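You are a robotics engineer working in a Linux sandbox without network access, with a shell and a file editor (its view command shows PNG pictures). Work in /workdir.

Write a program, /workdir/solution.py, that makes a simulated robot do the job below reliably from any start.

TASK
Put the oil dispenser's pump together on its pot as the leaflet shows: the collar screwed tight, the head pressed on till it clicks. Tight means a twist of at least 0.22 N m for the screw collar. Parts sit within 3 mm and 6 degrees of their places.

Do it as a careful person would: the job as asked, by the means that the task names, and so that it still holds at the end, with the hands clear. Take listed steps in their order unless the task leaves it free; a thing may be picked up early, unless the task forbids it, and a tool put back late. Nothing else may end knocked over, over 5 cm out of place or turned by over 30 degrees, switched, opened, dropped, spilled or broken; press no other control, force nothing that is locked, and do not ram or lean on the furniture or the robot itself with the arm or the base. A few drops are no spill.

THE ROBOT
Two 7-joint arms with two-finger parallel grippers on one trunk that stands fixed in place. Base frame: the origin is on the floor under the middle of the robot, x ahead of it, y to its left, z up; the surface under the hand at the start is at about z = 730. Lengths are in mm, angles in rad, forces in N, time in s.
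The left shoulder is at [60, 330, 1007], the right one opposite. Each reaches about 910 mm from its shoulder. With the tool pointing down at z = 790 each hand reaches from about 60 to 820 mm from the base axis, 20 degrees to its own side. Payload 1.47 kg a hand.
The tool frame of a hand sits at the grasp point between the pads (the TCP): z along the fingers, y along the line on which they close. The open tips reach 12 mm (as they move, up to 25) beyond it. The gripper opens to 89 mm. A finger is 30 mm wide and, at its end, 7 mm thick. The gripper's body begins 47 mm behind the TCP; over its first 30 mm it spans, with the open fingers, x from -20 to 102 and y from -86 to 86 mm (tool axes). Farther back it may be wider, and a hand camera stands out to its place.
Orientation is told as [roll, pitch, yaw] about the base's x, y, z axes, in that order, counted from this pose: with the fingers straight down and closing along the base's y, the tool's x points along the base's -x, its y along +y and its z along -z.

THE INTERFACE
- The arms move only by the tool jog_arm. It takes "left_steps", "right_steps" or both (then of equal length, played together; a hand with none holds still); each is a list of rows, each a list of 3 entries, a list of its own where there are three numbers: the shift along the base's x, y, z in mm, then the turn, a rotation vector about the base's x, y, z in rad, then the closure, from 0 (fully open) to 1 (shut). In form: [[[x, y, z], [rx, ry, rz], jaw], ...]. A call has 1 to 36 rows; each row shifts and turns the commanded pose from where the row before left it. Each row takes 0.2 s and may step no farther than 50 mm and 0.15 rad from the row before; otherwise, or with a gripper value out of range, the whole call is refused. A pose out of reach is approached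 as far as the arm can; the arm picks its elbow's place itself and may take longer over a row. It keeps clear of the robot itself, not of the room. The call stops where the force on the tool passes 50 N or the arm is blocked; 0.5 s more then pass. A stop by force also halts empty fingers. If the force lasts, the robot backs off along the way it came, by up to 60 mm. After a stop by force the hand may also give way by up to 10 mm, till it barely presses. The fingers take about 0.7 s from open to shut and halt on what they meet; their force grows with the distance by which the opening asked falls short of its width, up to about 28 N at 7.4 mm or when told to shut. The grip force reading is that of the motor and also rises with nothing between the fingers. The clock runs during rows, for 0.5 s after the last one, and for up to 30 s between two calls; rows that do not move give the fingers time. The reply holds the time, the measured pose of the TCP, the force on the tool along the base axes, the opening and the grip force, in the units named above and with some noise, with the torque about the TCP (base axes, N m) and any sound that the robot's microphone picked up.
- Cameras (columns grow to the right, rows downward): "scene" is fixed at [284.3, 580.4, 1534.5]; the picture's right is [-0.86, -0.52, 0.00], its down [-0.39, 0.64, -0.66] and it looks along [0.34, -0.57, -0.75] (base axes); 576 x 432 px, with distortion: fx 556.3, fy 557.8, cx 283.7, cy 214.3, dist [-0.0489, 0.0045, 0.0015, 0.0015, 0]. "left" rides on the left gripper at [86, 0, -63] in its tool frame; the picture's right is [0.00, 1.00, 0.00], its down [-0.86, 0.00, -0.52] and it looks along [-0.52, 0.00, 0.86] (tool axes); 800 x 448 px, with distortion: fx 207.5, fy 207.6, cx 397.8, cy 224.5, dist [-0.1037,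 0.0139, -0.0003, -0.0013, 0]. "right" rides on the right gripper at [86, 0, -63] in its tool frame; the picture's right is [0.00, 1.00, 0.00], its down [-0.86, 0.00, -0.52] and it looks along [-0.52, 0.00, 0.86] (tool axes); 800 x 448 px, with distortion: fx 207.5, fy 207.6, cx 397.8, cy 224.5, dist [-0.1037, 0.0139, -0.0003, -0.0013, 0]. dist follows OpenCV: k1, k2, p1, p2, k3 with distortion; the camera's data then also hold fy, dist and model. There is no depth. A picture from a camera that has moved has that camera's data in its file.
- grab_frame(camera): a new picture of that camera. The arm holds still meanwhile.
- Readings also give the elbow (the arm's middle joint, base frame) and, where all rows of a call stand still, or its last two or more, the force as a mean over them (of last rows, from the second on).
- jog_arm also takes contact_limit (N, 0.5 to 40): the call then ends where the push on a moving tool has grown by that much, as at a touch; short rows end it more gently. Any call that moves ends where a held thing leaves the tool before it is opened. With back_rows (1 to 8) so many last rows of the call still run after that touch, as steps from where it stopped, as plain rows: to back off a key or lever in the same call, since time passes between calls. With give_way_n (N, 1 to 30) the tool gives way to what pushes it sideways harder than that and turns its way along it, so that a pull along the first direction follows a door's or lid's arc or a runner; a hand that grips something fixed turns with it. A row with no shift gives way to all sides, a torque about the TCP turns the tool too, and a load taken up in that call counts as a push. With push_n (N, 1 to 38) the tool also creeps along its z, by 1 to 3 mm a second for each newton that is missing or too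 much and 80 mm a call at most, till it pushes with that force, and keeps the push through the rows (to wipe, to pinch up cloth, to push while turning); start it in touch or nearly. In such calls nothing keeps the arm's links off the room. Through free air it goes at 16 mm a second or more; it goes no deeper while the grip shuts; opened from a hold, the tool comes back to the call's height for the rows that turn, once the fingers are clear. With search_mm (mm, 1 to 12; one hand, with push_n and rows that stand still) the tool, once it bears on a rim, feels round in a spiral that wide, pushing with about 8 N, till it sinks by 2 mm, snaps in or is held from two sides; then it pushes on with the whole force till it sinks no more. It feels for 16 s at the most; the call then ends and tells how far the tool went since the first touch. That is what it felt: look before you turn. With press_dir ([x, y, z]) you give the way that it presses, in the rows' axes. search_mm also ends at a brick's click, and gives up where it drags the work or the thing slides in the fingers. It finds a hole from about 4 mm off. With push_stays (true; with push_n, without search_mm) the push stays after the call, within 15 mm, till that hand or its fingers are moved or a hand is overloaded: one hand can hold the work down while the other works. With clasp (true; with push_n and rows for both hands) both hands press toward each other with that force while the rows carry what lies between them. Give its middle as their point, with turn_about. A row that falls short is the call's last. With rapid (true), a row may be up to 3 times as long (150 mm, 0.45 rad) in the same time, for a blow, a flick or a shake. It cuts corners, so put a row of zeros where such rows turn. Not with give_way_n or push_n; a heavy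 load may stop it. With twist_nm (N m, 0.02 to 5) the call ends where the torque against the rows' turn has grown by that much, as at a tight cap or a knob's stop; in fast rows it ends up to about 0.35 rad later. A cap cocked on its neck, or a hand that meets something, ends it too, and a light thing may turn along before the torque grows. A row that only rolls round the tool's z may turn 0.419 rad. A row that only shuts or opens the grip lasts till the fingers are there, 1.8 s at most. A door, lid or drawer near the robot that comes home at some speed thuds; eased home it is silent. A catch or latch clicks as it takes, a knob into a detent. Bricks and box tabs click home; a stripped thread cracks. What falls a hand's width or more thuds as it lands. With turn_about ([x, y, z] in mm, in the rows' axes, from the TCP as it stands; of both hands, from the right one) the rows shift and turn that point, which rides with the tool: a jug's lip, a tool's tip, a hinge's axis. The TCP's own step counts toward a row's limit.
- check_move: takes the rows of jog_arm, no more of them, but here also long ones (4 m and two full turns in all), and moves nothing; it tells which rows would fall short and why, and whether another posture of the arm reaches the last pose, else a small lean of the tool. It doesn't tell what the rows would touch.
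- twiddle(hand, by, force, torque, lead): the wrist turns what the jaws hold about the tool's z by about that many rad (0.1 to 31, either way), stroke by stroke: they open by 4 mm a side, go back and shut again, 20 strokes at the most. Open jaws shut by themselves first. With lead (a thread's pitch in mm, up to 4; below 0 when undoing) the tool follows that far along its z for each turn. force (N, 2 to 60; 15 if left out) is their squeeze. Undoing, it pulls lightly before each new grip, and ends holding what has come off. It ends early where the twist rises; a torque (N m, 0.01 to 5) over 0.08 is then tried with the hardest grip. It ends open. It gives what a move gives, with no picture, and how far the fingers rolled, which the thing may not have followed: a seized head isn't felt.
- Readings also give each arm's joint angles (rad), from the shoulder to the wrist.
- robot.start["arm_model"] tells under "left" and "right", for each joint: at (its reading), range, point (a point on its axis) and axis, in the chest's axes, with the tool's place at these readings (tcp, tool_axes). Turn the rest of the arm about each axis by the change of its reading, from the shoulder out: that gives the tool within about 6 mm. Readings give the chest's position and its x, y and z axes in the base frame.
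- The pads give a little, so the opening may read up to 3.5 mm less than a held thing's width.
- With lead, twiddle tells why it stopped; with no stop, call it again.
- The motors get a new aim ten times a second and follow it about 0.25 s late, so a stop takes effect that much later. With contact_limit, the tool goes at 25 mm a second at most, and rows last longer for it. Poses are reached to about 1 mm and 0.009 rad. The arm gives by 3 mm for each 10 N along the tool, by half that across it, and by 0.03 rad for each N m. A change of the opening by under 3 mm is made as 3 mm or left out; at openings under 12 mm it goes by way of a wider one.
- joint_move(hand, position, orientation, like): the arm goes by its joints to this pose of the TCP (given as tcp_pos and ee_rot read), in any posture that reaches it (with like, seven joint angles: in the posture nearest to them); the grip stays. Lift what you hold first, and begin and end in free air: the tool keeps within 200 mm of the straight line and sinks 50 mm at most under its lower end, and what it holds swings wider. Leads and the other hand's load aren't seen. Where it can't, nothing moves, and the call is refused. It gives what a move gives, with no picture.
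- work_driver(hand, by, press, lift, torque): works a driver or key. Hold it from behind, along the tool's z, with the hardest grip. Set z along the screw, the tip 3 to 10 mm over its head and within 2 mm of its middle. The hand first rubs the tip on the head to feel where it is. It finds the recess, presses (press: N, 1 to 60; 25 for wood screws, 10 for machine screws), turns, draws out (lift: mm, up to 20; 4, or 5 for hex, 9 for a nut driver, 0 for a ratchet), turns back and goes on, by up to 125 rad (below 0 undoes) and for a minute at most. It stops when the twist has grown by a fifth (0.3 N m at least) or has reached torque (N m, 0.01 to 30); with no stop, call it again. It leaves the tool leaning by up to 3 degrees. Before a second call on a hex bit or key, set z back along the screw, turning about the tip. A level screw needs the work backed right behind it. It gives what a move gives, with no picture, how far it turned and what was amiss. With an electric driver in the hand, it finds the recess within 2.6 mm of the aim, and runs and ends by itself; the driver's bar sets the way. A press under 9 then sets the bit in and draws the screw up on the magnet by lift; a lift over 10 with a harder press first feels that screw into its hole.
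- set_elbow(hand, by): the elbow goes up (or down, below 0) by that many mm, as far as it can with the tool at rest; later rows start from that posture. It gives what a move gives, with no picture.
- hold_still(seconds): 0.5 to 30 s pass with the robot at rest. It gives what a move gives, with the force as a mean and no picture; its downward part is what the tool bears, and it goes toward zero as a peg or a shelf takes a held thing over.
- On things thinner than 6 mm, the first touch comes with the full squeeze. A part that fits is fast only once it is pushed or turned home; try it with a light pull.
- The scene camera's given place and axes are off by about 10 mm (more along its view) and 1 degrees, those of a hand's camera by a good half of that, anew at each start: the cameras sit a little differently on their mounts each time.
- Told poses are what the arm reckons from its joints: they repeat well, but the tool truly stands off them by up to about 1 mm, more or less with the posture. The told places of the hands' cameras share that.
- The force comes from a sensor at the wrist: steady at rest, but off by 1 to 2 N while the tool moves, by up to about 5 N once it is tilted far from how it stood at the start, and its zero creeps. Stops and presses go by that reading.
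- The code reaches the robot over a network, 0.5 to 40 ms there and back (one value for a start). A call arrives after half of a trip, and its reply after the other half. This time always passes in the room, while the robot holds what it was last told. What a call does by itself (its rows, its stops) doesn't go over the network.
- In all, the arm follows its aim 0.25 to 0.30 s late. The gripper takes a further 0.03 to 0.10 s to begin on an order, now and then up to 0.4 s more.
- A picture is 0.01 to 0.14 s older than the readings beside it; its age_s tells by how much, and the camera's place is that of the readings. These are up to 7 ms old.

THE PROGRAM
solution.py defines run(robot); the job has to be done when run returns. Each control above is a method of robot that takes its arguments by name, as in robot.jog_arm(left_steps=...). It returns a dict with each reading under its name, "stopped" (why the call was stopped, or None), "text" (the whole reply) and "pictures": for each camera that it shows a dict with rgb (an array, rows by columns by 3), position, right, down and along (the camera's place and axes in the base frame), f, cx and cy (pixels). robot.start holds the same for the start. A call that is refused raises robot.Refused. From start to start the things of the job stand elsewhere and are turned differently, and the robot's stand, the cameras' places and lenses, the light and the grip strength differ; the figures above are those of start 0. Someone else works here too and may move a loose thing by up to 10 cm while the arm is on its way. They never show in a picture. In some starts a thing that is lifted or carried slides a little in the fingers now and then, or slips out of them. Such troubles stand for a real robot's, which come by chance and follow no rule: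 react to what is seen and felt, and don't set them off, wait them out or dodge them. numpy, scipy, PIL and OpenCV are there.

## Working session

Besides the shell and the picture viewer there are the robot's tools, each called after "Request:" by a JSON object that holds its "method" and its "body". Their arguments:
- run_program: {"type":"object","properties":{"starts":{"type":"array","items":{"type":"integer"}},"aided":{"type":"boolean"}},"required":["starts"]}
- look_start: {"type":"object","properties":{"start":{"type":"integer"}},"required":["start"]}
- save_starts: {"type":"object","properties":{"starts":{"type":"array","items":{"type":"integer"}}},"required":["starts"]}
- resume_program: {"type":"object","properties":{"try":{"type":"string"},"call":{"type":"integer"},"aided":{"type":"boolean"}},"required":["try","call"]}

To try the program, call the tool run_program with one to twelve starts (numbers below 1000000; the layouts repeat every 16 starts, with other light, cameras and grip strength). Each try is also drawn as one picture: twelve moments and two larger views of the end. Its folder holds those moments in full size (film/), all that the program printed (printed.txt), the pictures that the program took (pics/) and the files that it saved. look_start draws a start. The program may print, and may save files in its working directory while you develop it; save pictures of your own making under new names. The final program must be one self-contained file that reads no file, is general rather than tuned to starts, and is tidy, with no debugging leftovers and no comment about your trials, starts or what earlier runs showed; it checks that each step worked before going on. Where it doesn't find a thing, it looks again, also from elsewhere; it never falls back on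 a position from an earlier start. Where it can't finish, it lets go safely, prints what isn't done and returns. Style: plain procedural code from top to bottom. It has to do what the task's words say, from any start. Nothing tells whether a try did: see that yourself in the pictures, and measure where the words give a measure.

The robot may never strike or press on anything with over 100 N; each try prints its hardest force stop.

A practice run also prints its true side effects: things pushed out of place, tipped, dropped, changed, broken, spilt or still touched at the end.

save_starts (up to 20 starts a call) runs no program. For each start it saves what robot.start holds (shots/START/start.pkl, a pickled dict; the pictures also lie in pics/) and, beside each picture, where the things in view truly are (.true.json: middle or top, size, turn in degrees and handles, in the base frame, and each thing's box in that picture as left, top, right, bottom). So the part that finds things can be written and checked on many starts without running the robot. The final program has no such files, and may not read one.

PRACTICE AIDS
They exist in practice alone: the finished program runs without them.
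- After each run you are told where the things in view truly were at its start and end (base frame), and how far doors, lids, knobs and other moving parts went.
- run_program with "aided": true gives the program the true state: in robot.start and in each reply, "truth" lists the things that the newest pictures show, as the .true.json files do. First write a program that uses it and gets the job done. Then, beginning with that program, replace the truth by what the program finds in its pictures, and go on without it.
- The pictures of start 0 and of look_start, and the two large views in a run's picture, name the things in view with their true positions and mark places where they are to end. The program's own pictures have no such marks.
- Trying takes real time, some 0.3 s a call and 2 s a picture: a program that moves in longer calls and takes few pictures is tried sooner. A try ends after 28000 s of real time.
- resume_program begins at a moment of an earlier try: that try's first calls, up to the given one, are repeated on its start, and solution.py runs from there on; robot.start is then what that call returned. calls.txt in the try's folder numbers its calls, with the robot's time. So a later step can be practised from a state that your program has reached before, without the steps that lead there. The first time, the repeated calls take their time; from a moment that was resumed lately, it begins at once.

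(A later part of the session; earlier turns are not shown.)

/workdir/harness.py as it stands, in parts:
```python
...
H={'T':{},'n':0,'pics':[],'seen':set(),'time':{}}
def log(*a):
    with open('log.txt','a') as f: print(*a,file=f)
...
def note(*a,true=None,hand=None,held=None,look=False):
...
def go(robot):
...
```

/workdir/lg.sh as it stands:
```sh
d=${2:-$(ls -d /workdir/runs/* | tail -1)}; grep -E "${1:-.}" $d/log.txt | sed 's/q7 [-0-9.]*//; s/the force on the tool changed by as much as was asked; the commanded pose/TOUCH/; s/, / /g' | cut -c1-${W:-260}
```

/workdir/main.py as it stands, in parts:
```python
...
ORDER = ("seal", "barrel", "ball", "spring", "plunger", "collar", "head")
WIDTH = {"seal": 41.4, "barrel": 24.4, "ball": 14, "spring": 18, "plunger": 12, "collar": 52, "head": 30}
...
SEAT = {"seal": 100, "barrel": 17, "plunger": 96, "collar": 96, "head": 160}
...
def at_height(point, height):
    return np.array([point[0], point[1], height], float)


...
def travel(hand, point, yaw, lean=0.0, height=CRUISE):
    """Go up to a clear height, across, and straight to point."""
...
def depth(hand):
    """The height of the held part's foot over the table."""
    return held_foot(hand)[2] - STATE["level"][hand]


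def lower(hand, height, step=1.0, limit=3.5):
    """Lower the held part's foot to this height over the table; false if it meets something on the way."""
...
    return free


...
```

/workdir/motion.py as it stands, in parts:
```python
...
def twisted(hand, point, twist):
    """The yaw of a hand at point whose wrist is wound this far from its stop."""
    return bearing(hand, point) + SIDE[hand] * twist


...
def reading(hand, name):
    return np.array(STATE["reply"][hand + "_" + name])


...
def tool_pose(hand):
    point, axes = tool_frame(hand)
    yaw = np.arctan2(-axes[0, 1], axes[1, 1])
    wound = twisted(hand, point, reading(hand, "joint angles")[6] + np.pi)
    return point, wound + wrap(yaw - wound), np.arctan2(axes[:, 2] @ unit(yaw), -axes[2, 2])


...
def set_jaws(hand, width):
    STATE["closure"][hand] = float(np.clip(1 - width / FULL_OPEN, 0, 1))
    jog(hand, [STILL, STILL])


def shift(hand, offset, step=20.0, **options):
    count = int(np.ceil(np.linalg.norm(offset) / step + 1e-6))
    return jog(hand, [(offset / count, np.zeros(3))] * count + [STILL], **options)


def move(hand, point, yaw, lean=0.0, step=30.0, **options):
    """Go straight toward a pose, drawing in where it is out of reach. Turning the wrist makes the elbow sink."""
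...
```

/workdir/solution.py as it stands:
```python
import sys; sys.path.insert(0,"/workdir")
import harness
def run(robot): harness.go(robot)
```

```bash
    low, high, half, tip = gripper_boxes(width).T
    gaps = np.stack([np.maximum(low - x, x - high), np.abs(y) - half, z - tip])
    return (np.linalg.norm(np.maximum(gaps, 0), axis=0) + np.minimum(gaps.max(0), 0)).min()


def look_from(hand, name, point, yaw):
    """A picture from over point, with the hand above all that may stand on the table."""
    point = np.array([min(point[0], 720), point[1], TABLE + max(MOUTH[name], 116) + 45])
    yaw = nearest_yaw(hand, point, yaw)
    if clearance(obstacles(name, point), point, tool_axes(yaw, 0), FULL_OPEN) < 12:
        point[2] = CRUISE
    travel(hand, point, yaw)
    return snap(hand)


def all_round(hand, spot):
    """Six places and yaws from which the camera faces spot, beginning near the wrist's present twist."""
    twists = np.linspace(0.6, 5.7, 6)[::1 if reading(hand, "joint angles")[6] < 0 else -1]
    return [(spot - 80 * unit(yaw), yaw) for yaw in twisted(hand, spot, twists)]


def locate(name):
    """Look for a part that has been moved, set down or dropped, however it lies; false if it is nowhere."""
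    STATE["places"].pop(name, None)
    pictures = survey("left") + survey("right")
    map_parts(STATE["loose"][1:], pictures)
    upright = [spot for spot, score in standing(name, pictures) if score > 0.35]
    spots, poses = upright[:1] + blobs(name, pictures, STATE["first"][0]) + upright[1:], []
    if STATE["left at"] is not None:
        spots.append(at_height(STATE["left at"], TABLE + HEIGHT[name] / 2))
    for number, spot in enumerate(spots):
        if any(apart(spot, other) < 25 + HEIGHT[name] / 3 for other in spots[:number]):
            continue
        hand = hand_for(spot)
        use(hand)
        views = [look_from(hand, name, *view) for view in all_round(hand, spot)]
        foot, score = best_near(name, views, at_height(spot, TABLE + STAND.get(name, 0)), 20)
        note("standing?", name, foot, score, true=name)
        if name in ("barrel", "ball", "spring", "plunger") and score > 0.6:
            note_standing(name, views, foot)
            break
        poses.append(find_pose(name, views, spot, skyline(name, STATE["first"][1])))
        note("pose", name, poses[-1][0], poses[-1][1], poses[-1][2][:, 2], poses[-1][2][:, 0], true=name)
    else:
        score, foot, turn = max(poses, key=lambda pose: pose[0], default=(0, None, None))
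        if score < 0.17:
            return False
        if name == "ball":
            foot, turn = foot + 8 * (turn[:, 2] - UP), np.eye(3)
        STATE["places"][name], STATE["turns"][name] = foot, turn
    STATE["heights"] = height_map(pictures)
    if name == "plunger" and STATE["heights"][footprint(name, 0)].max() < 20 and is_upright(name):
        STATE["places"][name][2] = TABLE
    return True


def is_upright(name):
    return STATE["turns"][name][2, 2] > 0.975 and STATE["places"][name][2] < TABLE + STAND.get(name, 0) + 8


def measure(name, pictures, foot):
    """The place of an upright part that is expected near foot; the newest picture has to show it there."""
    fits = [fit_outline(SHAPES[name], pictures, start, freedom=(5, 5, 0.3, 0, 0), reaches=(4, 2.5, 2))
            for start in (foot, best_near(name, pictures, foot, 7)[0])]
    foot, _, support = max(fits, key=lambda fit: fit[2])
    note("measure", name, foot, "support %.2f" % support, best_near(name, pictures[-1:], foot, 2)[1], true=name)
    if best_near(name, pictures[-1:], foot, 2)[1] < 0.25:
        raise RuntimeError("the %s is not where it was" % name)
    return foot


# ---------------------------------------------------------------- picking up and setting down

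def grip_point(name, foot, axes):
    """Where the TCP holds an upright part: the fingers' lowest corners stay over the table and the barrel's flange."""
    slant = abs(axes[2, 0])
    rise = max(GRIP[name], (GRIP[name] if name in ("barrel", "ball") else 2) + 15 * slant)
    point = foot + rise * UP - tip_reach(WIDTH[name]) * axes[:, 2]
    return point + (7 * np.sign(axes[2, 0]) * axes[:, 0] if name == "ball" and slant > 0.05 else 0)


def head_turn():
    """How far the head has to be turned from where it stands for its spout to be over the label."""
    spout = STATE["turns"]["head"][:, 0]
    return None if STATE["label"] is None else STATE["label"] - np.arctan2(spout[1], spout[0])


def yaw_at_pot(hand, name, picked_yaw):
    pot = STATE["places"]["pot"]
    if name == "head" and head_turn() is not None:
        return nearest_yaw(hand, pot, picked_yaw + head_turn())
    return twisted(hand, pot, LEAST_TWIST + 0.1)


def hands_at(point):
    return [hand for hand in SIDE if SIDE[hand] * point[1] > -170]


def plan_grip(name):
    """The hand, yaw and lean that reach both an upright part and the pot and leave the gripper the most room."""
    foot, pot, plans = STATE["places"][name], STATE["places"]["pot"], []
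    points = obstacles(name, foot)
    for hand, lean, twist in product(hands_at(foot), (0.0, 0.09, 0.17, 0.26), np.linspace(LEAST_TWIST, 2 * np.pi - LEAST_TWIST, 40)):
        yaw = twisted(hand, foot, twist)
        axes, pot_yaw = tool_axes(yaw, lean), yaw_at_pot(hand, name, yaw)
        tcp = grip_point(name, foot, axes)
        over = grip_point(name, pot + (MOUTH[name] + 10) * UP, tool_axes(pot_yaw, lean))
        span = max(stretch(hand, tcp + 60 * UP, yaw, lean), stretch(hand, over, pot_yaw, lean))
        if span > LONGEST_STRETCH or name == "head" and abs(axes[:, 1] @ STATE["turns"][name][:, 0]) > 0.5:
            continue
        room = clearance(points, tcp, axes, WIDTH[name] + 14)
        worth = min(room, 10) + 0.2 * min(room, 25) - 25 * lean - 0.2 * twist - 0.06 * max(span - 590, 0)
        if name == "head" and head_turn() is not None:
            worth -= 4 * (abs(wrap(pot_yaw - yaw - head_turn())) > 0.01)
        plans.append((worth, hand, yaw, lean, room, span))
    note("plan", name, max(plans, default=None))
    return max(plans)[1:4] if plans else None


def settle(hand, offset, target):
    """Bring the point at this offset in the tool's axes to target, going by the measured pose."""
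    for _ in range(3):
        tcp, axes = tool_frame(hand)
        gap = target - tcp - axes @ offset
        if np.linalg.norm(gap * (1, 1, 0.5)) < 0.4:
            break
        shift(hand, gap)


def holds(hand):
    return -4.5 < reading(hand, "opening") - STATE["width"] < 3.5


def grasp(hand, name, point, way_in, width):
    """Go the last way to point, close on the part there and learn how it looks in the hand."""
    settle(hand, np.zeros(3), point - way_in)
    if not shift(hand, way_in, step=3, contact_limit=4) and reading(hand, "tcp_pos")[2] > point[2] + 2:
        shift(hand, -way_in / 2)
        raise RuntimeError("something is in the way to the %s" % name)
    settle(hand, np.zeros(3), point)
    set_jaws(hand, 0)
    STATE["width"] = width
    if not holds(hand):
        set_jaws(hand, width + 14)
        raise RuntimeError("the fingers missed the %s" % name)
    tcp, axes = tool_frame(hand)
    along = STATE["turns"][name][:, 2] @ axes
    STATE["held"], STATE["slant"] = (STATE["places"][name] - tcp) @ axes * (1, 0, 1), np.arctan2(-along[0], -along[2])
    STATE["marks"] = learn_marks(name, snap(hand))
    note("gripped", name, STATE["held"], STATE["slant"], hand=hand, held=name)
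    shift(hand, 50 * UP, step=10)


def pick_up(name, hand, yaw, lean):
    """Measure an upright part from both sides and from ever nearer, and take it."""
    axes, foot = tool_axes(yaw, lean), STATE["places"][name]
    foot = at_height(foot, STATE["level"][hand] + STAND.get(name, 0) * (foot[2] > TABLE + 3))
    use(hand)
    pictures = [look_from(hand, name, foot + aside * axes[:, 1], yaw) for aside in (-70, 70)]
    set_jaws(hand, WIDTH[name] + 14)
    travel(hand, at_height(grip_point(name, foot, axes), CRUISE), yaw, lean)
    clear = HEIGHT[name] - GRIP[name] + 14
    for rise in (clear + 45, clear, None):
        pictures.append(snap(hand))
        foot = STATE["places"][name] = measure(name, pictures, foot)
        point = grip_point(name, foot, axes)
        if rise and not move(hand, point + rise * UP, yaw, lean, step=20, contact_limit=8):
            raise RuntimeError("something is in the way to the %s" % name)
    STATE["turns"][name] = Rotation.from_rotvec(UP * (spout_angle(pictures, foot) if name == "head" else 0)).as_matrix()
    grasp(hand, name, point, -clear * UP, WIDTH[name])


def resting_lean(name, slant):
    """The lean that sets a held part down upright or, failing that, on its side; and what that leaves to do."""
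    leans = np.linspace(-1.25, 0.45, 171)
    tilt = np.abs(wrap(slant - leans))
    cost = tilt + (name != "seal") * 3 * np.abs(np.sin(2 * tilt))
    return leans[np.argmin(cost)], cost.min()


def lowest(points, lean):
    """How far under the TCP the lowest of these points in the tool's axes lies."""
    return -(points @ tool_axes(0, lean)[2]).min()


def gripper_corners(width):
    boxes = gripper_boxes(width)
    return np.array([(x, 0, box[3]) for box in boxes for x in box[:2]])


def plan_rescue(name):
    """A grip across a part in any pose, from which it can be set down upright or nearer to that."""
    foot, turn, plans = STATE["places"][name], STATE["turns"][name], []
    own, along = body(name), turn[:, 2]
    points = obstacles(name, own.mean(0))
    yaws = np.arctan2(along[1], along[0]) + np.linspace(0, 2 * np.pi, 24, endpoint=False)
    for hand, yaw, lean in product(hands_at(foot), yaws, (-0.3, 0.0, 0.2, 0.35, 0.45, 0.55)):
        axes = tool_axes(yaw, lean)
        if abs(axes[:, 1] @ along) > 0.12 or abs(wrap(nearest_yaw(hand, foot, yaw) - yaw)) > 0.01:
            continue
        rest, undone = resting_lean(name, np.arctan2(-along @ axes[:, 0], -along @ axes[:, 2]))
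        for radius, low, high in [solid for solid in SOLIDS[name] if solid[2] - solid[1] > 3]:
            tip, corners, line = tip_reach(2 * radius), gripper_corners(2 * radius), np.arange(low, high + 0.1)
            for station, across, deep in product(line[::max(2, len(line) // 10)], (-10, 0, 10), (2, 5, 9)):
                tcp = foot + station * along - axes @ (across, 0, tip - deep)
                span = stretch(hand, tcp + 60 * UP, yaw, lean)
                if tcp[2] - lowest(corners, lean) < STATE["level"][hand] + 1.5 or span > LONGEST_STRETCH:
                    continue
                x, _, z = ((foot + line[:, None] * along - tcp) @ axes).T
                local = (own - tcp) @ axes
                outside = own[(np.abs(local[:, 1] - (foot - tcp) @ axes[:, 1]) > radius + 0.5) | (local[:, 2] < -25)]
                room = clearance(np.vstack([points, outside]), tcp, axes, 2 * radius + 14) - 0.7 * (len(outside) > 0)
                contact = np.sum((np.abs(x) < 14.5) & (z < tip - 1) & (z > tip - 25))
                fall = max(lowest(corners, rest) + 3 - lowest(local, rest), 0)
                lever = np.linalg.norm(own.mean(0) - foot - station * along)
                worth = 3 * min(room, 2) + 0.4 * min(room, 8) + 1.5 * min(contact, 5) + 0.4 * min(contact, 20)
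                worth -= 20 * undone + 0.3 * fall + 0.05 * lever + 2 * abs(lean) + 0.03 * max(span - 560, 0)
                plans.append((worth, hand, nearest_yaw(hand, foot, yaw), lean, 2 * radius, *tcp, room, contact, fall, undone, station))
    if not plans:
        raise RuntimeError("the %s is out of reach" % name)
    note("rescue", name, max(plans))
    return max(plans)[1:8]


def pick_up_anyhow(name):
    hand, yaw, lean, width, *point = plan_rescue(name)
    way_in = (body(name)[:, 2].max() + 45 - point[2]) * tool_axes(yaw, lean)[:, 2] / np.cos(lean)
    use(hand)
    travel(hand, at_height(point - way_in, CRUISE), yaw, lean)
    set_jaws(hand, width + 14)
    if not move(hand, point - way_in, yaw, lean, step=20, contact_limit=8):
        raise RuntimeError("something is in the way to the %s" % name)
    grasp(hand, name, np.array(point), way_in, width)


def follow_slide(hand, name, picture):
    """See whether the part has slid in the fingers and take note of it; gives the shift and the turn."""
    held, slant = STATE["held"], STATE["slant"]
    arm = max((tip_reach(STATE["width"]) * UP - held) @ tool_axes(0, slant)[2] + 6, 10)
    STATE["held"], STATE["slant"] = (name != "ball" and track_marks(picture, arm)) or (held, slant)
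    note("slide", STATE["held"] - held, STATE["slant"] - slant, hand=hand, held=name)
    return STATE["held"] - held, STATE["slant"] - slant


def free_spot(hand, name, lean, below):
    """Where and at what yaw the hand has the most room to set the part down."""
    room = 4 * ndimage.distance_transform_edt(skyline(name, STATE["heights"]) == 0)
    spots = (np.abs(MAP[..., 0] - 520) < 120) & (np.abs(SIDE[hand] * MAP[..., 1] - 160) < 170) & (room > min(room.max(), 40))
    plans = []
    for spot, space in list(zip(MAP[spots], room[spots]))[::37]:
        points = obstacles(name, spot)
        for twist in (1.3, 1.8, 4.5, 5.0):
            yaw = twisted(hand, spot, twist)
            axes = tool_axes(yaw, lean)
            tcp = at_height(spot - axes @ STATE["held"], STATE["level"][hand] + below)
            if stretch(hand, at_height(tcp, CRUISE), yaw, lean) < LONGEST_STRETCH - 20:
                worth = min(space, 95) + 2 * min(clearance(points, tcp, axes, FULL_OPEN), 25) - 0.02 * abs(spot[0] - 520)
                plans.append((worth, nearest_yaw(hand, tcp, yaw), *tcp))
    note("spot", max(plans), len(plans))
    return max(plans)[1], np.array(max(plans)[2:])


def put_aside(name):
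    """Set down what is still held, on a free part of the table and as upright as the wrist allows."""
    hand = STATE["hand"]
    if STATE["held"] is None:
        return
    STATE["left at"] = held_foot(hand)
    try:
        point, yaw, lean = tool_pose(hand)
        if holds(hand):
            travel(hand, at_height(point, 1000), yaw, lean)
        if not holds(hand):
            return
        follow_slide(hand, name, snap(hand))
        lean = resting_lean(name, STATE["slant"])[0]
        local = STATE["held"] + skin(name)[0] @ tool_axes(0, STATE["slant"])
        yaw, point = free_spot(hand, name, lean, max(lowest(local, lean) + 1, lowest(gripper_corners(STATE["width"]), lean)))
        travel(hand, at_height(point, 1000), yaw, 0.0)
        travel(hand, point + 22 * UP, yaw, lean, 1000)
        shift(hand, -36 * UP, step=1.5, contact_limit=4)
        STATE["left at"] = held_foot(hand)
        note("set down", reading(hand, "tcp_pos") - point, tool_pose(hand)[2], lean, hand=hand, look=True, held=name)
        shift(hand, 0.7 * UP)
        for width in (STATE["width"] + 6, STATE["width"] + 30):
            set_jaws(hand, width)
        STATE["held"] = None
        shift(hand, -70 * tool_axes(yaw, lean)[:, 2], step=10)
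        note("stood", hand=hand, look=True, true=name)
    finally:
        if not holds(hand):
            STATE["held"] = None


# ---------------------------------------------------------------- putting in

PECKS = sorted(product(0.9 * np.arange(-3, 4), 0.8 * np.arange(-2, 3), [0]), key=lambda at: np.hypot(at[0], 1.4 * at[1]))[:17]


def held_foot(hand):
    tcp, axes = tool_frame(hand)
    return tcp + axes @ STATE["held"]


def depth(hand):
    """The height of the held part's foot over the table."""
    return held_foot(hand)[2] - STATE["level"][hand]


def lower(hand, height, step=1.0, limit=3.5):
    """Lower the held part's foot to this height over the table; false if it meets something on the way."""
    free = shift(hand, (height - depth(hand)) * UP, step=step, contact_limit=limit)
    if not holds(hand):
        raise RuntimeError("the %s slipped out" % STATE["loose"][0])
    return free


def peck(hand, aim, offset, start, end):
    settle(hand, STATE["held"], at_height(aim + tool_frame(hand)[1] @ offset, STATE["level"][hand] + start))
    lower(hand, end)
    note("peck", "depth %.1f" % depth(hand), offset, hand=hand)
    return depth(hand)


def feel_in(hand, aim, start, inside, end):
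    """Try round aim, from the height start down, till the foot is past the height inside; it stops at end."""
    for offset in PECKS:
        reached = peck(hand, aim, offset, start, end)
        if reached < inside:
            return
        start = min(start, reached + 2)
        shift(hand, (start - reached) * UP)
    raise RuntimeError("the %s does not go in" % STATE["loose"][0])


def feel_seat(hand, aim, mouth):
    """For a part that sinks in only a little: try round aim for the spot where it goes deeper than on the rim."""
    depths = []
    for offset in PECKS:
        depths.append(peck(hand, aim, offset, mouth + 3, mouth - 9))
        if depths[-1] < max(max(depths) - 1.1, mouth - 1.0) or len(depths) == 7 and max(depths) < mouth:
            return
        shift(hand, 2.5 * UP)
    raise RuntimeError("the %s does not go on" % STATE["loose"][0])


def find_pot(hand, pictures):
    """Measure the pot; false if it is no longer near where it was, and then its new place is looked for."""
    pot = at_height(STATE["places"]["pot"], STATE["level"][hand])
    pot = fit_outline(SHAPES["lid"], pictures, pot, freedom=(20, 20, 0.3, 0, 0), reaches=(12, 8, 5, 3, 2))[0]
    each = [support_in(SHAPES["lid"], picture, pot) for picture in pictures]
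    note("pot", pot, each, true="pot")
    if min(each) < 0.35:
        pot = find("pot", pictures[-1:])
    if pot is not None:
        STATE["places"]["pot"] = pot
    return min(each) >= 0.35


def find_mouth(hand, name, yaw, lean):
    """Carry the part over the pot, see how it sits in the hand and measure the axis that it has to go down."""
    axes = tool_axes(yaw, lean)
    for wide in (45, 45, 90, 45):
        pot = at_height(STATE["places"]["pot"], STATE["level"][hand])
        over = pot + (MOUTH[name] + 22) * UP - axes @ STATE["held"]
        pictures = []
        for aside in (-wide, wide, 0):
            if not holds(hand):
                raise RuntimeError("the %s slipped out" % name)
            point = over + aside * axes[:, 1] - abs(aside) / 3 * unit(bearing(hand, pot))
            travel(hand, point, nearest_yaw(hand, point, yaw), lean, over[2] if pictures else max(CRUISE, over[2]))
            pictures.append(snap(hand))
        if find_pot(hand, pictures):
            break
    else:
        raise RuntimeError("the pot was not found")
    slid, turn = follow_slide(hand, name, pictures[-1])
    if abs(turn) > 0.06 or abs(slid[0]) > 2.5 or name in ("seal", "head") and slid.any():
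        raise RuntimeError("the %s has slid in the fingers" % name)
    pot = STATE["places"]["pot"]
    if name in ("ball", "spring", "plunger"):
        return fit_outline(SHAPES["barrel"], pictures[:2], pot + SEAT["barrel"] * UP, freedom=(0.5, 0.5, 0.5, 0, 0))[0]
    if name in ("collar", "head"):
        return fit_outline(SHAPES["nib"], pictures[:2], pot + SEAT["plunger"] * UP, freedom=(1.5, 1.5, 0.5, 0, 0))[0]
    return pot


def let_go(hand, name):
    set_jaws(hand, WIDTH[name] + 10)
    jog(hand, [STILL] * 2)
    STATE["held"] = None
    shift(hand, max(TABLE + TOP[name] + 45 - reading(hand, "tcp_pos")[2], 25) * UP, step=10)


def press_head(hand):
    rest = reading(hand, "contact_force")[2]
    while not STATE["snapped"] and depth(hand) > SEAT["head"] - 8:
        push = reading(hand, "contact_force")[2] - rest
        if push > 38 or not jog(hand, [(-(3 if push < 25 else 1.5) * UP, np.zeros(3)), STILL, STILL]):
            break
        note("press head", "depth %.1f" % depth(hand), hand=hand)


def put_in(hand, name):
    _, yaw, lean = tool_pose(hand)
    aim, mouth = find_mouth(hand, name, yaw_at_pot(hand, name, yaw), lean), MOUTH[name]
    STATE["snapped"] = False
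    if name in ("seal", "head"):
        feel_seat(hand, aim, mouth)
    if name == "barrel":
        feel_in(hand, aim, mouth + 9, 88, 84)
        any(lower(hand, SEAT[name] + 10, step=2.5, limit=6) or depth(hand) < SEAT[name] + 12 for _ in range(4))
    if name == "ball":
        feel_in(hand, aim, mouth + 5, mouth + 0.5, mouth - 1)
    if name in ("spring", "plunger"):
        feel_in(hand, aim, mouth + 9, mouth - 10, mouth - 13)
        lower(hand, mouth + 3 - STATE["held"][2] + tip_reach(WIDTH[name]) if name == "spring" else SEAT[name] + 9, step=2, limit=6)
    if name in ("barrel", "plunger"):
        lower(hand, SEAT[name] - 9)
    if name == "collar":
        settle(hand, STATE["held"], at_height(aim, STATE["level"][hand] + mouth + 10))
        lower(hand, 146, step=3)
        feel_in(hand, aim, max(depth(hand) + 1, 143), 122, 118)
        feel_in(hand, STATE["places"]["pot"], 118, 109.5, 102)
        jog(hand, [STILL] * 6, push_n=6)
    if name == "head":
        press_head(hand)
    note("put", name, "depth %.1f" % depth(hand), hand=hand)
    if depth(hand) > {"barrel": 27, "spring": 110, "plunger": 106}.get(name, np.inf):
        raise RuntimeError("the %s jams" % name)
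    STATE["left at"] = held_foot(hand)
    let_go(hand, name)


# ---------------------------------------------------------------- finishing and checking

SUPPORT = {"seal": 0.45, "barrel": 0.17, "plunger": 0.17, "collar": 0.4, "head": 0.25}


def inspect(hand, name, fully=False):
    """Measure the pot and the part that was last put on it; gives the part's foot and the views."""
    height = TABLE + TOP[name] + 45
    for _ in range(4):
        pot, pictures = STATE["places"]["pot"], []
        yaw = twisted(hand, pot, LEAST_TWIST + 0.1)
        for point, yaw in all_round(hand, pot) if fully else [(pot + aside * unit(yaw + np.pi / 2), yaw) for aside in (50, -50)]:
            travel(hand, at_height(point, height), nearest_yaw(hand, point, yaw), 0, height)
            pictures.append(snap(hand))
        if find_pot(hand, pictures):
            break
    pot = STATE["places"]["pot"]
    foot, axes, support = fit_outline(SHAPES["nib" if name == "plunger" else name], pictures, pot + SEAT[name] * UP,
                                      freedom=(2, 2, 8, 0.03, 0.03), reaches=(14, 10, 6, 4, 2.5, 2))
    note("inspect", name, foot - pot, axes[:, 2], "support %.2f" % support, true=name)
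    if support < SUPPORT[name] or apart(foot, pot) > 3 or foot[2] < pot[2] + SEAT[name] - 6:
        raise RuntimeError("the %s is not in its place" % name)
    return foot, pictures


def is_home(name, foot):
    return foot[2] < STATE["places"]["pot"][2] + SEAT[name] + 2.5


def press_down(hand, name, foot):
    """Press on the top of a part with the tips of both fingers."""
    width = max(WIDTH[name] - 15.4, 0)
    set_jaws(hand, width)
    home = STATE["places"]["pot"] + (SEAT[name] + HEIGHT[name] + tip_reach(width)) * UP
    over = home + (foot[2] - STATE["places"]["pot"][2] - SEAT[name] + 4) * UP
    travel(hand, over, tool_pose(hand)[1], height=over[2] + 15)
    settle(hand, np.zeros(3), over)
    for force in (20, 38):
        shift(hand, -24 * UP, step=1, contact_limit=force)
        note("pressed", name, reading(hand, "tcp_pos") - home, hand=hand)
        if reading(hand, "tcp_pos")[2] < home[2] + 0.8:
            break
    shift(hand, 25 * UP, step=10)


def take_on_pot(hand, name, foot, yaw):
    """Close an upright hand round a part that sits on the pot; gives the twist that the wrist read before."""
    set_jaws(hand, WIDTH[name] + 14)
    point = grip_point(name, foot, tool_axes(yaw, 0))
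    travel(hand, at_height(point, TABLE + TOP[name] + 45), yaw, height=900)
    if not move(hand, point + 30 * UP, yaw, step=20, contact_limit=8) or not shift(hand, -30 * UP, step=3, contact_limit=5):
        raise RuntimeError("something is in the way to the %s" % name)
    settle(hand, np.zeros(3), point)
    rest = reading(hand, "ft_torque")[2]
    set_jaws(hand, 0)
    STATE["width"] = WIDTH[name]
    if not holds(hand):
        let_go(hand, name)
        raise RuntimeError("the fingers missed the %s" % name)
    return rest


def run_down_collar(hand, back_first):
    if back_first:
        STATE["reply"] = STATE["robot"].twiddle(hand=hand, by=-3.0, force=20, lead=-3)
        set_jaws(hand, 0)
    jog(hand, [STILL] * 6, push_n=6)
    for _ in range(5):
        STATE["reply"] = STATE["robot"].twiddle(hand=hand, by=7.0, force=20, lead=3, torque=0.15)
        if "twist at the wrist rose" in STATE["reply"]["text"]:
            break


def tighten_collar(hand, rest):
    """Turn in small steps, pressing down so that the pot doesn't turn along; gives the twist reached."""
    jog(hand, [STILL] * 5, push_n=24)
    for _ in range(40):
        jog(hand, [(np.zeros(3), -0.025 * UP)] + [STILL] * 3, push_n=24)
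        twist = reading(hand, "ft_torque")[2] - rest
        note("tighten %.2f" % twist, hand=hand)
        if twist > 0.36:
            break
    return twist


def screw_collar(hand):
    for attempt in range(5):
        foot = inspect(hand, "collar")[0]
        rest = take_on_pot(hand, "collar", at_height(STATE["places"]["pot"], foot[2]), twisted(hand, foot, np.pi))
        tight = is_home("collar", foot) and tighten_collar(hand, rest) > 0.3
        if not is_home("collar", foot):
            run_down_collar(hand, attempt > 0)
        let_go(hand, "collar")
        if tight:
            return
    raise RuntimeError("the collar does not get tight")


def turn_head(hand, foot, spout, turn):
    """Turn the head on the plunger, from the one of two grips along its spout that leaves the wrist more play."""
    yaw = min([nearest_yaw(hand, foot, spout + half) for half in (0, np.pi)],
              key=lambda yaw: abs(yaw + turn / 2 - twisted(hand, foot, np.pi)))
    take_on_pot(hand, "head", at_height(STATE["places"]["pot"], foot[2]), yaw)
    count = int(abs(turn) / 0.08) + 1
    jog(hand, [(np.zeros(3), turn / count * UP)] * count + [STILL] * 2, twist_nm=0.3)
    let_go(hand, "head")


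def finish(name):
    """Bring a part that has been put in home and check that it is; the plunger's height tells of ball and spring."""
    if name in ("ball", "spring"):
        if STATE["left at"] is None or apart(STATE["left at"], STATE["places"]["pot"]) > 7:
            raise RuntimeError("the %s was not found" % name)
        return
    hand = hand_for(STATE["places"]["pot"]) if name in ("seal", "collar", "head") else STATE["hand"]
    use(hand)
    if name == "collar":
        screw_collar(hand)
    for _ in range(5):
        foot, pictures = inspect(hand, name, name in ("collar", "head"))
        if name in ("collar", "head"):
            STATE["label"] = label_angle(pictures)
            note("label", np.degrees(wrap((STATE["label"] or 0) + np.pi / 2)), true="pot")
        if name == "collar" and not is_home(name, foot):
            break
        if not is_home(name, foot) or name == "head" and not STATE["snapped"]:
            press_down(hand, name, foot)
            STATE["snapped"] = True
            continue
        if name != "head":
            return
        if STATE["label"] is not None:
            spout = spout_angle(pictures, foot)
            note("spout", np.degrees(wrap(spout + np.pi / 2)), true="head")
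            if abs(wrap(STATE["label"] - spout)) < 0.05:
                return
            turn_head(hand, foot, spout, wrap(STATE["label"] - spout))
    raise RuntimeError("the %s does not get home" % name)


def fit_part(name):
    STATE["left at"] = None
    for attempt in range(9):
        try:
            put_aside(name)
            if attempt == 0 and name in STATE["places"] or locate(name):
                plan = plan_grip(name) if is_upright(name) else None
                if plan is None:
                    pick_up_anyhow(name)
                    continue
                pick_up(name, *plan)
                put_in(plan[0], name)
                del STATE["places"][name]
            return finish(name)
        except (RuntimeError, STATE["robot"].Refused) as trouble:
            print("Looking again: %s." % trouble)
            note("SETBACK", trouble, hand=STATE["hand"], look=True, true=name)
    raise RuntimeError("the %s could not be put in" % name)


def run(robot):
    STATE.update(robot=robot, reply=robot.start, closure={hand: 0.0 for hand in SIDE}, held=None, places={}, turns={},
                 level={}, gaps={hand: [] for hand in SIDE}, mount={hand: np.zeros(6) for hand in SIDE},
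                 wood={hand: np.full(3, 100.0) for hand in SIDE}, loose=list(ORDER), label=None, snapped=False, hand="right")
    try:
        get_to_know_table()
        while STATE["loose"]:
            fit_part(STATE["loose"][0])
            del STATE["loose"][0]
        print("The pump is together.")
    except (RuntimeError, robot.Refused) as trouble:
        print("Not done: %s. Still to be put in: %s." % (trouble, ", ".join(STATE["loose"])))
    try:
        if STATE["loose"]:
            put_aside(STATE["loose"][0])
        for hand in SIDE:
            park(hand)
    except (RuntimeError, robot.Refused) as trouble:
        print("The hands are not clear: %s." % trouble)
E
sed -i 's/^import cv2$/from itertools import product\n\nimport cv2/' motion.py && sed -i 's/^"""$/"""/' motion.py && head -14 motion.py && python -c "import harness, main"; python -m pyflakes main.py 2>/dev/null | grep -v "may be undefined" | head
```

```text
"""Put the oil dispenser's pump together on its pot.

Both hand cameras survey the table and are calibrated on the pot and on their own fingers. Then seal, barrel,
ball, spring, plunger, collar and head are each measured, picked up, lowered into place by touch and checked.
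Lengths are in mm, angles in rad; a part's foot is the middle of its lower end.
"""
from itertools import product

import cv2
import numpy as np
from scipy import ndimage
from scipy.spatial import cKDTree
from scipy.spatial.transform import Rotation
```

```bash
cd /workdir && python - <<'E'
s=open('main.py').read()
s=s.replace('''        any(lower(hand, SEAT[name] + 10, step=2.5, limit=6) or depth(hand) < SEAT[name] + 12 for _ in range(4))
''','''        for _ in range(4):
            if depth(hand) > SEAT[name] + 12:
                lower(hand, SEAT[name] + 10, step=2.5, limit=6)
''')
open('main.py','w').write(s)
E
cat > devroles.py <<'E'
"""roles.txt: one line per process: 'plain' | 'drop a,b' (full job, injected drops) | 'only a,b' (rescue practice) ; name may end in ! (tilted release)"""
import sys, os, fcntl; sys.path.insert(0,"/workdir")
import harness, main
from main import *
def take_role():
    with open('/workdir/roles.txt','r+') as f:
        fcntl.flock(f,fcntl.LOCK_EX); L=f.read().split('\n'); f.seek(0); f.truncate(); f.write('\n'.join(L[1:]))
    return (L[0].split()+['plain',''])[:2] if L[0].strip() else ['plain','']
def drop(hand,name,tilted):
    rng=np.random.default_rng(int(abs(STATE['places']['pot'][0])*1000)+len(name)+harness.H['n'])
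    tcp,yaw,lean=tool_pose(hand); pot=STATE['places']['pot']; way=(pot-tcp)*(1,1,0); way/=np.linalg.norm(way)
    shift(hand,rng.uniform(10,120)*UP,step=30)
    if tilted:
        p=reading(hand,'tcp_pos'); p[2]=max(p[2],900); travel(hand,p,twisted(hand,p,1.57),0); move(hand,p,twisted(hand,p,1.57),-1.2)
    STATE['closure'][hand]=float(1-(WIDTH[name]+12)/FULL_OPEN)
    v=20*UP if rng.random()<.6 or tilted else 15*way+5*UP
    jog(hand,[(v,np.zeros(3))]*4); set_jaws(hand,0)
    note('DROPPED',name,hand=hand,look=True,true=name)
    raise RuntimeError('injected drop')
def run(robot):
    mode,names=take_role(); harness.log('ROLE',mode,names)
    todo={n.rstrip('!'):n.endswith('!') for n in names.split(',') if n and n!='plain'}; order=list(todo)
    put_in0,finish0,run0=main.put_in,main.finish,main.run
    def put_in(hand,name):
        if name in todo: drop(hand,name,todo.pop(name))
        if mode!='only': return put_in0(hand,name)
        note('RECOVERED',name,hand=hand,held=name); main.put_aside(name); STATE['keep']=at_height(STATE['left at'],TABLE)
    main.put_in=put_in
    if mode=='only':
        fit0=main.fit_part
        def finish(name):
            if 'keep' not in STATE: raise RuntimeError('not found')
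            STATE['places'][name]=STATE.pop('keep')
        def fit(_):
            for name in order:
                STATE['loose']=[name]+[n for n in ORDER if n!=name]
                try: fit0(name)
                except RuntimeError as e: note('GAVE UP',name,e)
            STATE['loose']=['x']
        main.finish,main.fit_part=finish,fit
    harness.go(robot)
E
printf 'import sys; sys.path.insert(0,"/workdir")\nfrom devroles import run\n' > solution.py; printf 'plain\nonly spring!,collar!\n' > roles.txt
```

```text
(no output)
```

Request:
{"method": "run_program", "body": {"starts": [48,49], "aided": true}}

```text
start 48: the program ran to its end; ended at 769 s after 465 calls; force stops 0; side effects: none; picture: runs/025_start48/film.png
truly, at the start (base frame, mm): dispenser pot middle [560.0, 92.0, 784.0], turned -96.0 degrees; neck seal middle [414.0, 128.0, 736.0], turned -118.0 degrees; pump barrel middle [700.0, 89.0, 785.0], turned 73.0 degrees; valve ball middle [709.0, -4.0, 737.0], turned 124.0 degrees; pump spring middle [392.0, 13.0, 755.0], turned 52.0 degrees; pump plunger middle [589.0, 270.0, 773.0], turned -104.0 degrees; screw collar middle [598.0, -47.0, 748.0], turned -77.0 degrees; pump head middle [453.0, -125.0, 743.0], turned 19.0 degrees; ball rest middle [496.0, -30.0, 734.0], turned 90.0 degrees; strainer cover middle [606.0, -280.0, 777.0], turned 90.0 degrees; new mesh middle [536.0, -330.0, 761.0], turned 90.0 degrees; clogged mesh middle [686.0, -280.0, 761.0], turned 90.0 degrees; thumb nut middle [486.0, -390.0, 738.0], turned 90.0 degrees; drying block middle [589.0, 270.0, 743.0], turned -104.0 degrees
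truly, at the end (base frame, mm): dispenser pot middle [560.0, 92.0, 784.0], turned -96.0 degrees; pump plunger middle [560.0, 92.0, 863.0], turned -120.0 degrees; screw collar middle [560.0, 92.0, 844.0], turned -150.0 degrees; pump head middle [533.0, 95.0, 903.0], turned -96.0 degrees; thumb nut middle [486.0, -390.0, 738.0], turned 90.0 degrees; new mesh middle [536.0, -330.0, 761.0], turned 90.0 degrees; strainer cover middle [606.0, -280.0, 777.0], turned 90.0 degrees; drying block middle [589.0, 270.0, 743.0], turned -104.0 degrees
The pump is together.

start 49: the program ran to its end; ended at 2628 s after 1883 calls; force stops 0; side effects: none; picture: runs/025_start49/film.png
truly, at the start (base frame, mm): dispenser pot middle [553.0, -107.0, 784.0], turned -95.0 degrees; neck seal middle [390.0, -214.0, 736.0], turned 35.0 degrees; pump barrel middle [570.0, 129.0, 785.0], turned 85.0 degrees; valve ball middle [587.0, -291.0, 737.0], turned -144.0 degrees; pump spring middle [692.0, -168.0, 755.0], turned 111.0 degrees; pump plunger middle [574.0, 35.0, 773.0], turned -78.0 degrees; screw collar middle [409.0, -128.0, 748.0], turned -152.0 degrees; pump head middle [565.0, -379.0, 743.0], turned 34.0 degrees; ball rest middle [496.0, -230.0, 734.0], turned 90.0 degrees; drying block middle [574.0, 35.0, 743.0], turned -78.0 degrees; strainer cover middle [606.0, -480.0, 777.0], turned 90.0 degrees; new mesh middle [536.0, -530.0, 761.0], turned 90.0 degrees
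truly, at the end (base frame, mm): 
Looking again: injected drop.
Looking again: the spring is out of reach.
Looking again: the spring is out of reach.
Looking again: the spring is out of reach.
Looking again: the left arm was stopped (stopped in row 5 (left hand): the held thing left the tool; the commanded pose is now the measured one).
Looking again: the spring is out of reach.
Looking again: injected drop.
The pump is together.
```

```bash
cd /workdir && W=200 ./lg.sh "." runs/025_start49 | grep -v -E "find |mapped|measure|blob |  jog_arm.*TOUCH" | cut -c1-215 | head -90
```

```text
ROLE only spring!,collar!
#48 calibrated right [ 553.29 -106.04  730.8 ] 0.90 (0.74 0.60 0.61 0.77 0.73 0.61 0.61 0.84) [-0.52  5.97  1.51  0.01  0.01 -0.01] | TRUE [ 553. -107.  730.] yaw -95 tilt 0
#71 calibrated left [ 552.19 -106.17  729.96] 0.89 (0.71 0.58 0.65 0.75 0.83 0.61 0.63 0.81) [  2.98  -2.66 -11.11  -0.01  -0.    -0.  ] | TRUE [ 553. -107.  730.] yaw -95 tilt 0
#71 plan spring (14.22 right -1.56 0.00 22.93 584.69)
#100 gripped spring [ 0.16  0.   63.87] -0.01 | r F[ 0.3 -0.6  0.2] T[0.08 0.05 0.  ] op18.0 | TRUE [ 692. -168.  730.] yaw 111 tilt 0 inhand err [-1.31 -0.41  0.73]
#108   jog_arm t=160 ['heard: thud']
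#110   MOVED pump spring [692.0 -168.0 755.0] -> [733.0 -29.0 739.0] tilt 90
#109 DROPPED spring | r F[ 0.5 -0.5  0.2] T[0.05 0.   0.02] op0.0 | TRUE [733. -29. 726.] yaw -170 tilt 90
#110 SETBACK injected drop | r F[ 0.5 -0.5  0.2] T[0.05 0.   0.02] op0.0 | TRUE [733. -29. 726.] yaw -170 tilt 90
#165 standing? spring [ 756. -294.  730.] 0.16 | TRUE [733. -29. 726.] yaw -170 tilt 90
#165 pose spring 0.45 [ 767.19 -240.96  805.48] [ 0.06 -1.   -0.02] [0.99 0.05 0.15] | TRUE [733. -29. 726.] yaw -170 tilt 90
#192 standing? spring [732. -20. 730.] 0.37 | TRUE [733. -29. 726.] yaw -170 tilt 90
#192 pose spring 0.39 [729.08  -3.53 739.18] [ 0.2  -0.98  0.01] [-0.97 -0.2  -0.13] | TRUE [733. -29. 726.] yaw -170 tilt 90
#218 standing? spring [ 806. -515.  730.] -0.28 | TRUE [733. -29. 726.] yaw -170 tilt 90
#218 pose spring 0.32 [ 799.46 -522.73  853.46] [ 0.03  0.01 -1.  ] [-0.98  0.17 -0.03] | TRUE [733. -29. 726.] yaw -170 tilt 90
#243 standing? spring [ 676.32 -111.    730.  ] 0.00 | TRUE [733. -29. 726.] yaw -170 tilt 90
#243 pose spring 0.08 [ 614.57 -157.49  745.78] [ 0.01 -0.02  1.  ] [ 0.79 -0.61 -0.02] | TRUE [733. -29. 726.] yaw -170 tilt 90
#243 SETBACK the spring is out of reach | r F[-0.1 -0.1  0.1] T[0.02 0.   0.  ] op0.0 | TRUE [733. -29. 726.] yaw -170 tilt 90
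#299 standing? spring [ 757. -294.  730.] 0.15 | TRUE [733. -29. 726.] yaw -170 tilt 90
#299 pose spring 0.44 [ 767.33 -290.55  805.29] [ 0.04  1.   -0.02] [-0.9   0.05  0.43] | TRUE [733. -29. 726.] yaw -170 tilt 90
#325 standing? spring [737. -40. 730.] 0.41 | TRUE [733. -29. 726.] yaw -170 tilt 90
#325 pose spring 0.39 [739.42 -53.3  739.77] [-0.16  0.99 -0.01] [0.99 0.16 0.03] | TRUE [733. -29. 726.] yaw -170 tilt 90
#350 standing? spring [ 762. -327.  730.] -0.20 | TRUE [733. -29. 726.] yaw -170 tilt 90
#350 pose spring 0.33 [ 781.18 -363.67  863.39] [0.18 0.62 0.76] [ 0.94  0.12 -0.32] | TRUE [733. -29. 726.] yaw -170 tilt 90
#376 standing? spring [ 799. -524.  730.] -0.28 | TRUE [733. -29. 726.] yaw -170 tilt 90
#376 pose spring 0.32 [ 801.57 -523.05  804.26] [-0.02  0.02  1.  ] [ 0.98 -0.19  0.03] | TRUE [733. -29. 726.] yaw -170 tilt 90
#400 standing? spring [ 676.32 -111.    730.  ] 0.00 | TRUE [733. -29. 726.] yaw -170 tilt 90
#400 pose spring 0.08 [ 615.82 -157.22  796.7 ] [ 0.    0.04 -1.  ] [ 0.96 -0.29 -0.01] | TRUE [733. -29. 726.] yaw -170 tilt 90
#400 SETBACK the spring is out of reach | r F[ 0.6 -0.1 -0.1] T[0.01 0.1  0.  ] op0.0 | TRUE [733. -29. 726.] yaw -170 tilt 90
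#461 standing? spring [ 753. -304.  730.] 0.16 | TRUE [733. -29. 726.] yaw -170 tilt 90
#461 pose spring 0.45 [ 767.4  -289.21  805.24] [ 0.    1.   -0.02] [-0.91  0.01  0.42] | TRUE [733. -29. 726.] yaw -170 tilt 90
#487 standing? spring [733. -24. 730.] 0.36 | TRUE [733. -29. 726.] yaw -170 tilt 90
#487 pose spring 0.37 [740.14 -53.   739.23] [-0.16  0.99  0.01] [ 0.97  0.16 -0.2 ] | TRUE [733. -29. 726.] yaw -170 tilt 90
#513 standing? spring [ 792. -524.  730.] -0.27 | TRUE [733. -29. 726.] yaw -170 tilt 90
#513 pose spring 0.32 [ 801.57 -523.05  804.26] [-0.02  0.02  1.  ] [ 0.98 -0.19  0.03] | TRUE [733. -29. 726.] yaw -170 tilt 90
#537 standing? spring [ 676.32 -111.    730.  ] 0.00 | TRUE [733. -29. 726.] yaw -170 tilt 90
#537 pose spring 0.08 [ 624.31 -138.14  731.74] [0.01 0.02 1.  ] [ 1.    0.09 -0.02] | TRUE [733. -29. 726.] yaw -170 tilt 90
#537 SETBACK the spring is out of reach | r F[ 0.3 -0.2 -0.4] T[0.03 0.07 0.  ] op0.0 | TRUE [733. -29. 726.] yaw -170 tilt 90
#593 standing? spring [732. -19. 730.] 0.35 | TRUE [733. -29. 726.] yaw -170 tilt 90
#593 pose spring 0.36 [739.64 -52.56 739.27] [-0.16  0.99  0.01] [ 0.97  0.16 -0.16] | TRUE [733. -29. 726.] yaw -170 tilt 90
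#620 standing? spring [ 762. -326.  730.] -0.22 | TRUE [733. -29. 726.] yaw -170 tilt 90
#620 pose spring 0.33 [ 780.34 -364.12  863.91] [0.22 0.63 0.75] [ 0.97 -0.15 -0.16] | TRUE [733. -29. 726.] yaw -170 tilt 90
#646 standing? spring [ 802. -520.  730.] -0.28 | TRUE [733. -29. 726.] yaw -170 tilt 90
#646 pose spring 0.32 [ 801.57 -523.05  804.26] [-0.02  0.02  1.  ] [ 0.98 -0.19  0.03] | TRUE [733. -29. 726.] yaw -170 tilt 90
#670 standing? spring [ 676.32 -111.    730.  ] 0.00 | TRUE [733. -29. 726.] yaw -170 tilt 90
#670 pose spring 0.08 [ 613.62 -160.76  795.14] [-0.01  0.04 -1.  ] [ 0.98 -0.2  -0.01] | TRUE [733. -29. 726.] yaw -170 tilt 90
#670 rescue spring (-19.54 left 4.87 0.45 18 732.22 -6.99 765.11 -7.74 8 0 0.01 45.00)
#683 gripped spring [-30.04  -0.    43.74] -1.11 | l F[-0.2 -0.2 -0.2] T[ 0.01 -0.01  0.02] op18.0 | TRUE [735. -29. 726.] yaw -173 tilt 90 inhand err [27.38 -1.09  1.46]
#686   MOVED pump spring [735.0 -29.0 739.0] -> [702.0 138.0 739.0] tilt 90
#741 standing? spring [ 756. -292.  730.] 0.16 | TRUE [702. 138. 726.] yaw -169 tilt 90
#741 pose spring 0.44 [ 767.66 -239.91  804.77] [ 0.03 -1.    0.  ] [ 0.94  0.03 -0.35] | TRUE [702. 138. 726.] yaw -169 tilt 90
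#770 standing? spring [706. 124. 730.] 0.47 | TRUE [702. 138. 726.] yaw -169 tilt 90
#770 pose spring 0.33 [696.78 162.95 739.51] [ 0.2  -0.98  0.02] [-0.95 -0.2  -0.24] | TRUE [702. 138. 726.] yaw -169 tilt 90
#802 standing? spring [ 837. -468.  730.] -0.13 | TRUE [702. 138. 726.] yaw -169 tilt 90
#802 pose spring 0.31 [ 854.55 -497.94  786.06] [0.03 0.02 1.  ] [ 0.98 -0.19 -0.02] | TRUE [702. 138. 726.] yaw -169 tilt 90
#828 standing? spring [759.42 -71.93 730.  ] -0.03 | TRUE [702. 138. 726.] yaw -169 tilt 90
#828 pose spring 0.26 [766.45 -25.44 780.34] [ 0.05 -1.    0.05] [-0.97 -0.06 -0.23] | TRUE [702. 138. 726.] yaw -169 tilt 90
#828 SETBACK the spring is out of reach | r F[-0.2 -0.4 -0.3] T[ 0.06 -0.02 -0.01] op0.0 | TRUE [702. 138. 726.] yaw -169 tilt 90
#885 standing? spring [706. 127. 730.] 0.45 | TRUE [702. 138. 726.] yaw -169 tilt 90
#885 pose spring 0.33 [707.77 114.06 739.09] [-0.18  0.98  0.02] [ 0.97  0.18 -0.15] | TRUE [702. 138. 726.] yaw -169 tilt 90
#917 standing? spring [ 761. -325.  730.] -0.22 | TRUE [702. 138. 726.] yaw -169 tilt 90
#917 pose spring 0.33 [ 780.82 -362.85  865.34] [0.22 0.62 0.75] [ 0.92  0.12 -0.37] | TRUE [702. 138. 726.] yaw -169 tilt 90
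#943 standing? spring [ 788. -525.  730.] -0.12 | TRUE [702. 138. 726.] yaw -169 tilt 90
#943 pose spring 0.32 [ 800.13 -522.1   855.66] [ 0.01 -0.01 -1.  ] [-0.49 -0.87  0.01] | TRUE [702. 138. 726.] yaw -169 tilt 90
#969 standing? spring [759.42 -72.93 730.  ] -0.03 | TRUE [702. 138. 726.] yaw -169 tilt 90
#969 pose spring 0.25 [764.75 -70.55 773.3 ] [-0.01  1.   -0.  ] [0.92 0.01 0.4 ] | TRUE [702. 138. 726.] yaw -169 tilt 90
#969 rescue spring (22.49 left 4.89 0.35 18 701.91 146.56 761.46 23.27 18 0 0.03 25.00)
#985 gripped spring [-23.62   0.    32.12] -1.21 | l F[-0.2  0.1  0. ] T[-0.03 -0.02  0.04] op17.5 | TRUE [703. 138. 726.] yaw -170 tilt 90 inhand err [27.41 -0.36  3.96]
#989 track [0. 0. 0.] 0.00 0.14 0.14
#989 slide [0. 0. 0.] 0.00 | l F[-0.1  0.1 -0.2] T[-0.04  0.    0.02] op17.5 | TRUE [704. 138. 963.] yaw -170 tilt 90 inhand err [27.74  0.47  4.69]
#989 spot (143.72 4.41 449.62 275.24 763.77) 323
#996   MOVED pump spring [704.0 138.0 976.0] -> [457.0 297.0 755.0] tilt 179
#995 set down [0.38 0.16 0.23] -1.21 -1.21 | l F[-0.3  0.4  0.3] T[ 0.02 -0.01 -0.04] op17.5 | TRUE [457. 297. 730.] yaw -152 tilt 179 inhand err [-0.21  0.35  1.1 ]
#1000 stood | l F[-0.4  0.4 -0.3] T[ 0.02 -0.02 -0.06] op48.0 | TRUE [456. 297. 730.] yaw -152 tilt 180
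#1061 standing? spring [456. 295. 730.] 0.97 | TRUE [456. 297. 730.] yaw -152 tilt 180
#1061 plan spring (13.67 left 1.03 0.00 31.39 608.37)
#1087 gripped spring [ 0.32 -0.   63.79] 0.00 | l F[-0.2 -0.1 -0.2] T[ 0.01 -0.02  0.03] op18.5 | TRUE [456. 297. 730.] yaw -152 tilt 179 inhand err [ 0.77  0.17 -0.2 ]
#1088 RECOVERED spring | l F[-0.2  0.2 -0.2] T[-0.05 -0.02  0.02] op18.5 | TRUE [456. 297. 730.] yaw -152 tilt 179 inhand err [ 1.26 -1.27 50.  ]
#1091 track [0. 0. 0.] 0.00 0.28 0.28
#1091 slide [0. 0. 0.] 0.00 | l F[-0.5  0.1 -0.6] T[-0.03 -0.07  0.02] op18.5 | TRUE [456. 296. 937.] yaw -152 tilt 179 inhand err [ 1.   -0.94 -0.6 ]
#1091 spot (144.84 4.81 512.03 243.68 794.12) 340
#1097   MOVED pump spring [456.0 296.0 962.0] -> [512.0 246.0 755.0] tilt 179
#1096 set down [ 0.37  0.42 -0.52] 0.00 0.00 | l F[-0.1 -0.1  0.5] T[0.   0.03 0.03] op18.5 | TRUE [512. 246. 730.] yaw 65 tilt 179 inhand err [ 1.73  0.05 -0.2 ]
#1101 stood | l F[-0.5 -0.1 -0.4] T[-0.01 -0.06  0.03] op48.5 | TRUE(old) [512. 246. 730.] yaw 65 tilt 179
#1102 plan collar (14.54 right -0.31 0.00 23.56 500.41)
#1126 gripped collar [-0.15 -0.   30.7 ] 0.01 | r F[ 0.6 -0.6 -0.2] T[ 0.09  0.1  -0.01] op52.1 | TRUE(old) [ 409. -128.  730.] yaw -152 tilt 0 inhand err [ 0.28 -0.57  0.39]
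#1134   jog_arm t=1621 ['heard: thud']
#1135 DROPPED collar | r F[ 0.3 -0.4 -0.1] T[0.09 0.04 0.  ] op0.0 | TRUE(old) [ 409. -128.  730.] yaw -152 tilt 0
#1136 SETBACK injected drop | r F[ 0.3 -0.4 -0.1] T[0.09 0.04 0.  ] op0.0 | TRUE(old) [ 409. -128.  730.] yaw -152 tilt 0
#1188 standing? collar [ 463. -321.  730.] 0.76 | TRUE(old) [ 409. -128.  730.] yaw -152 tilt 0
```

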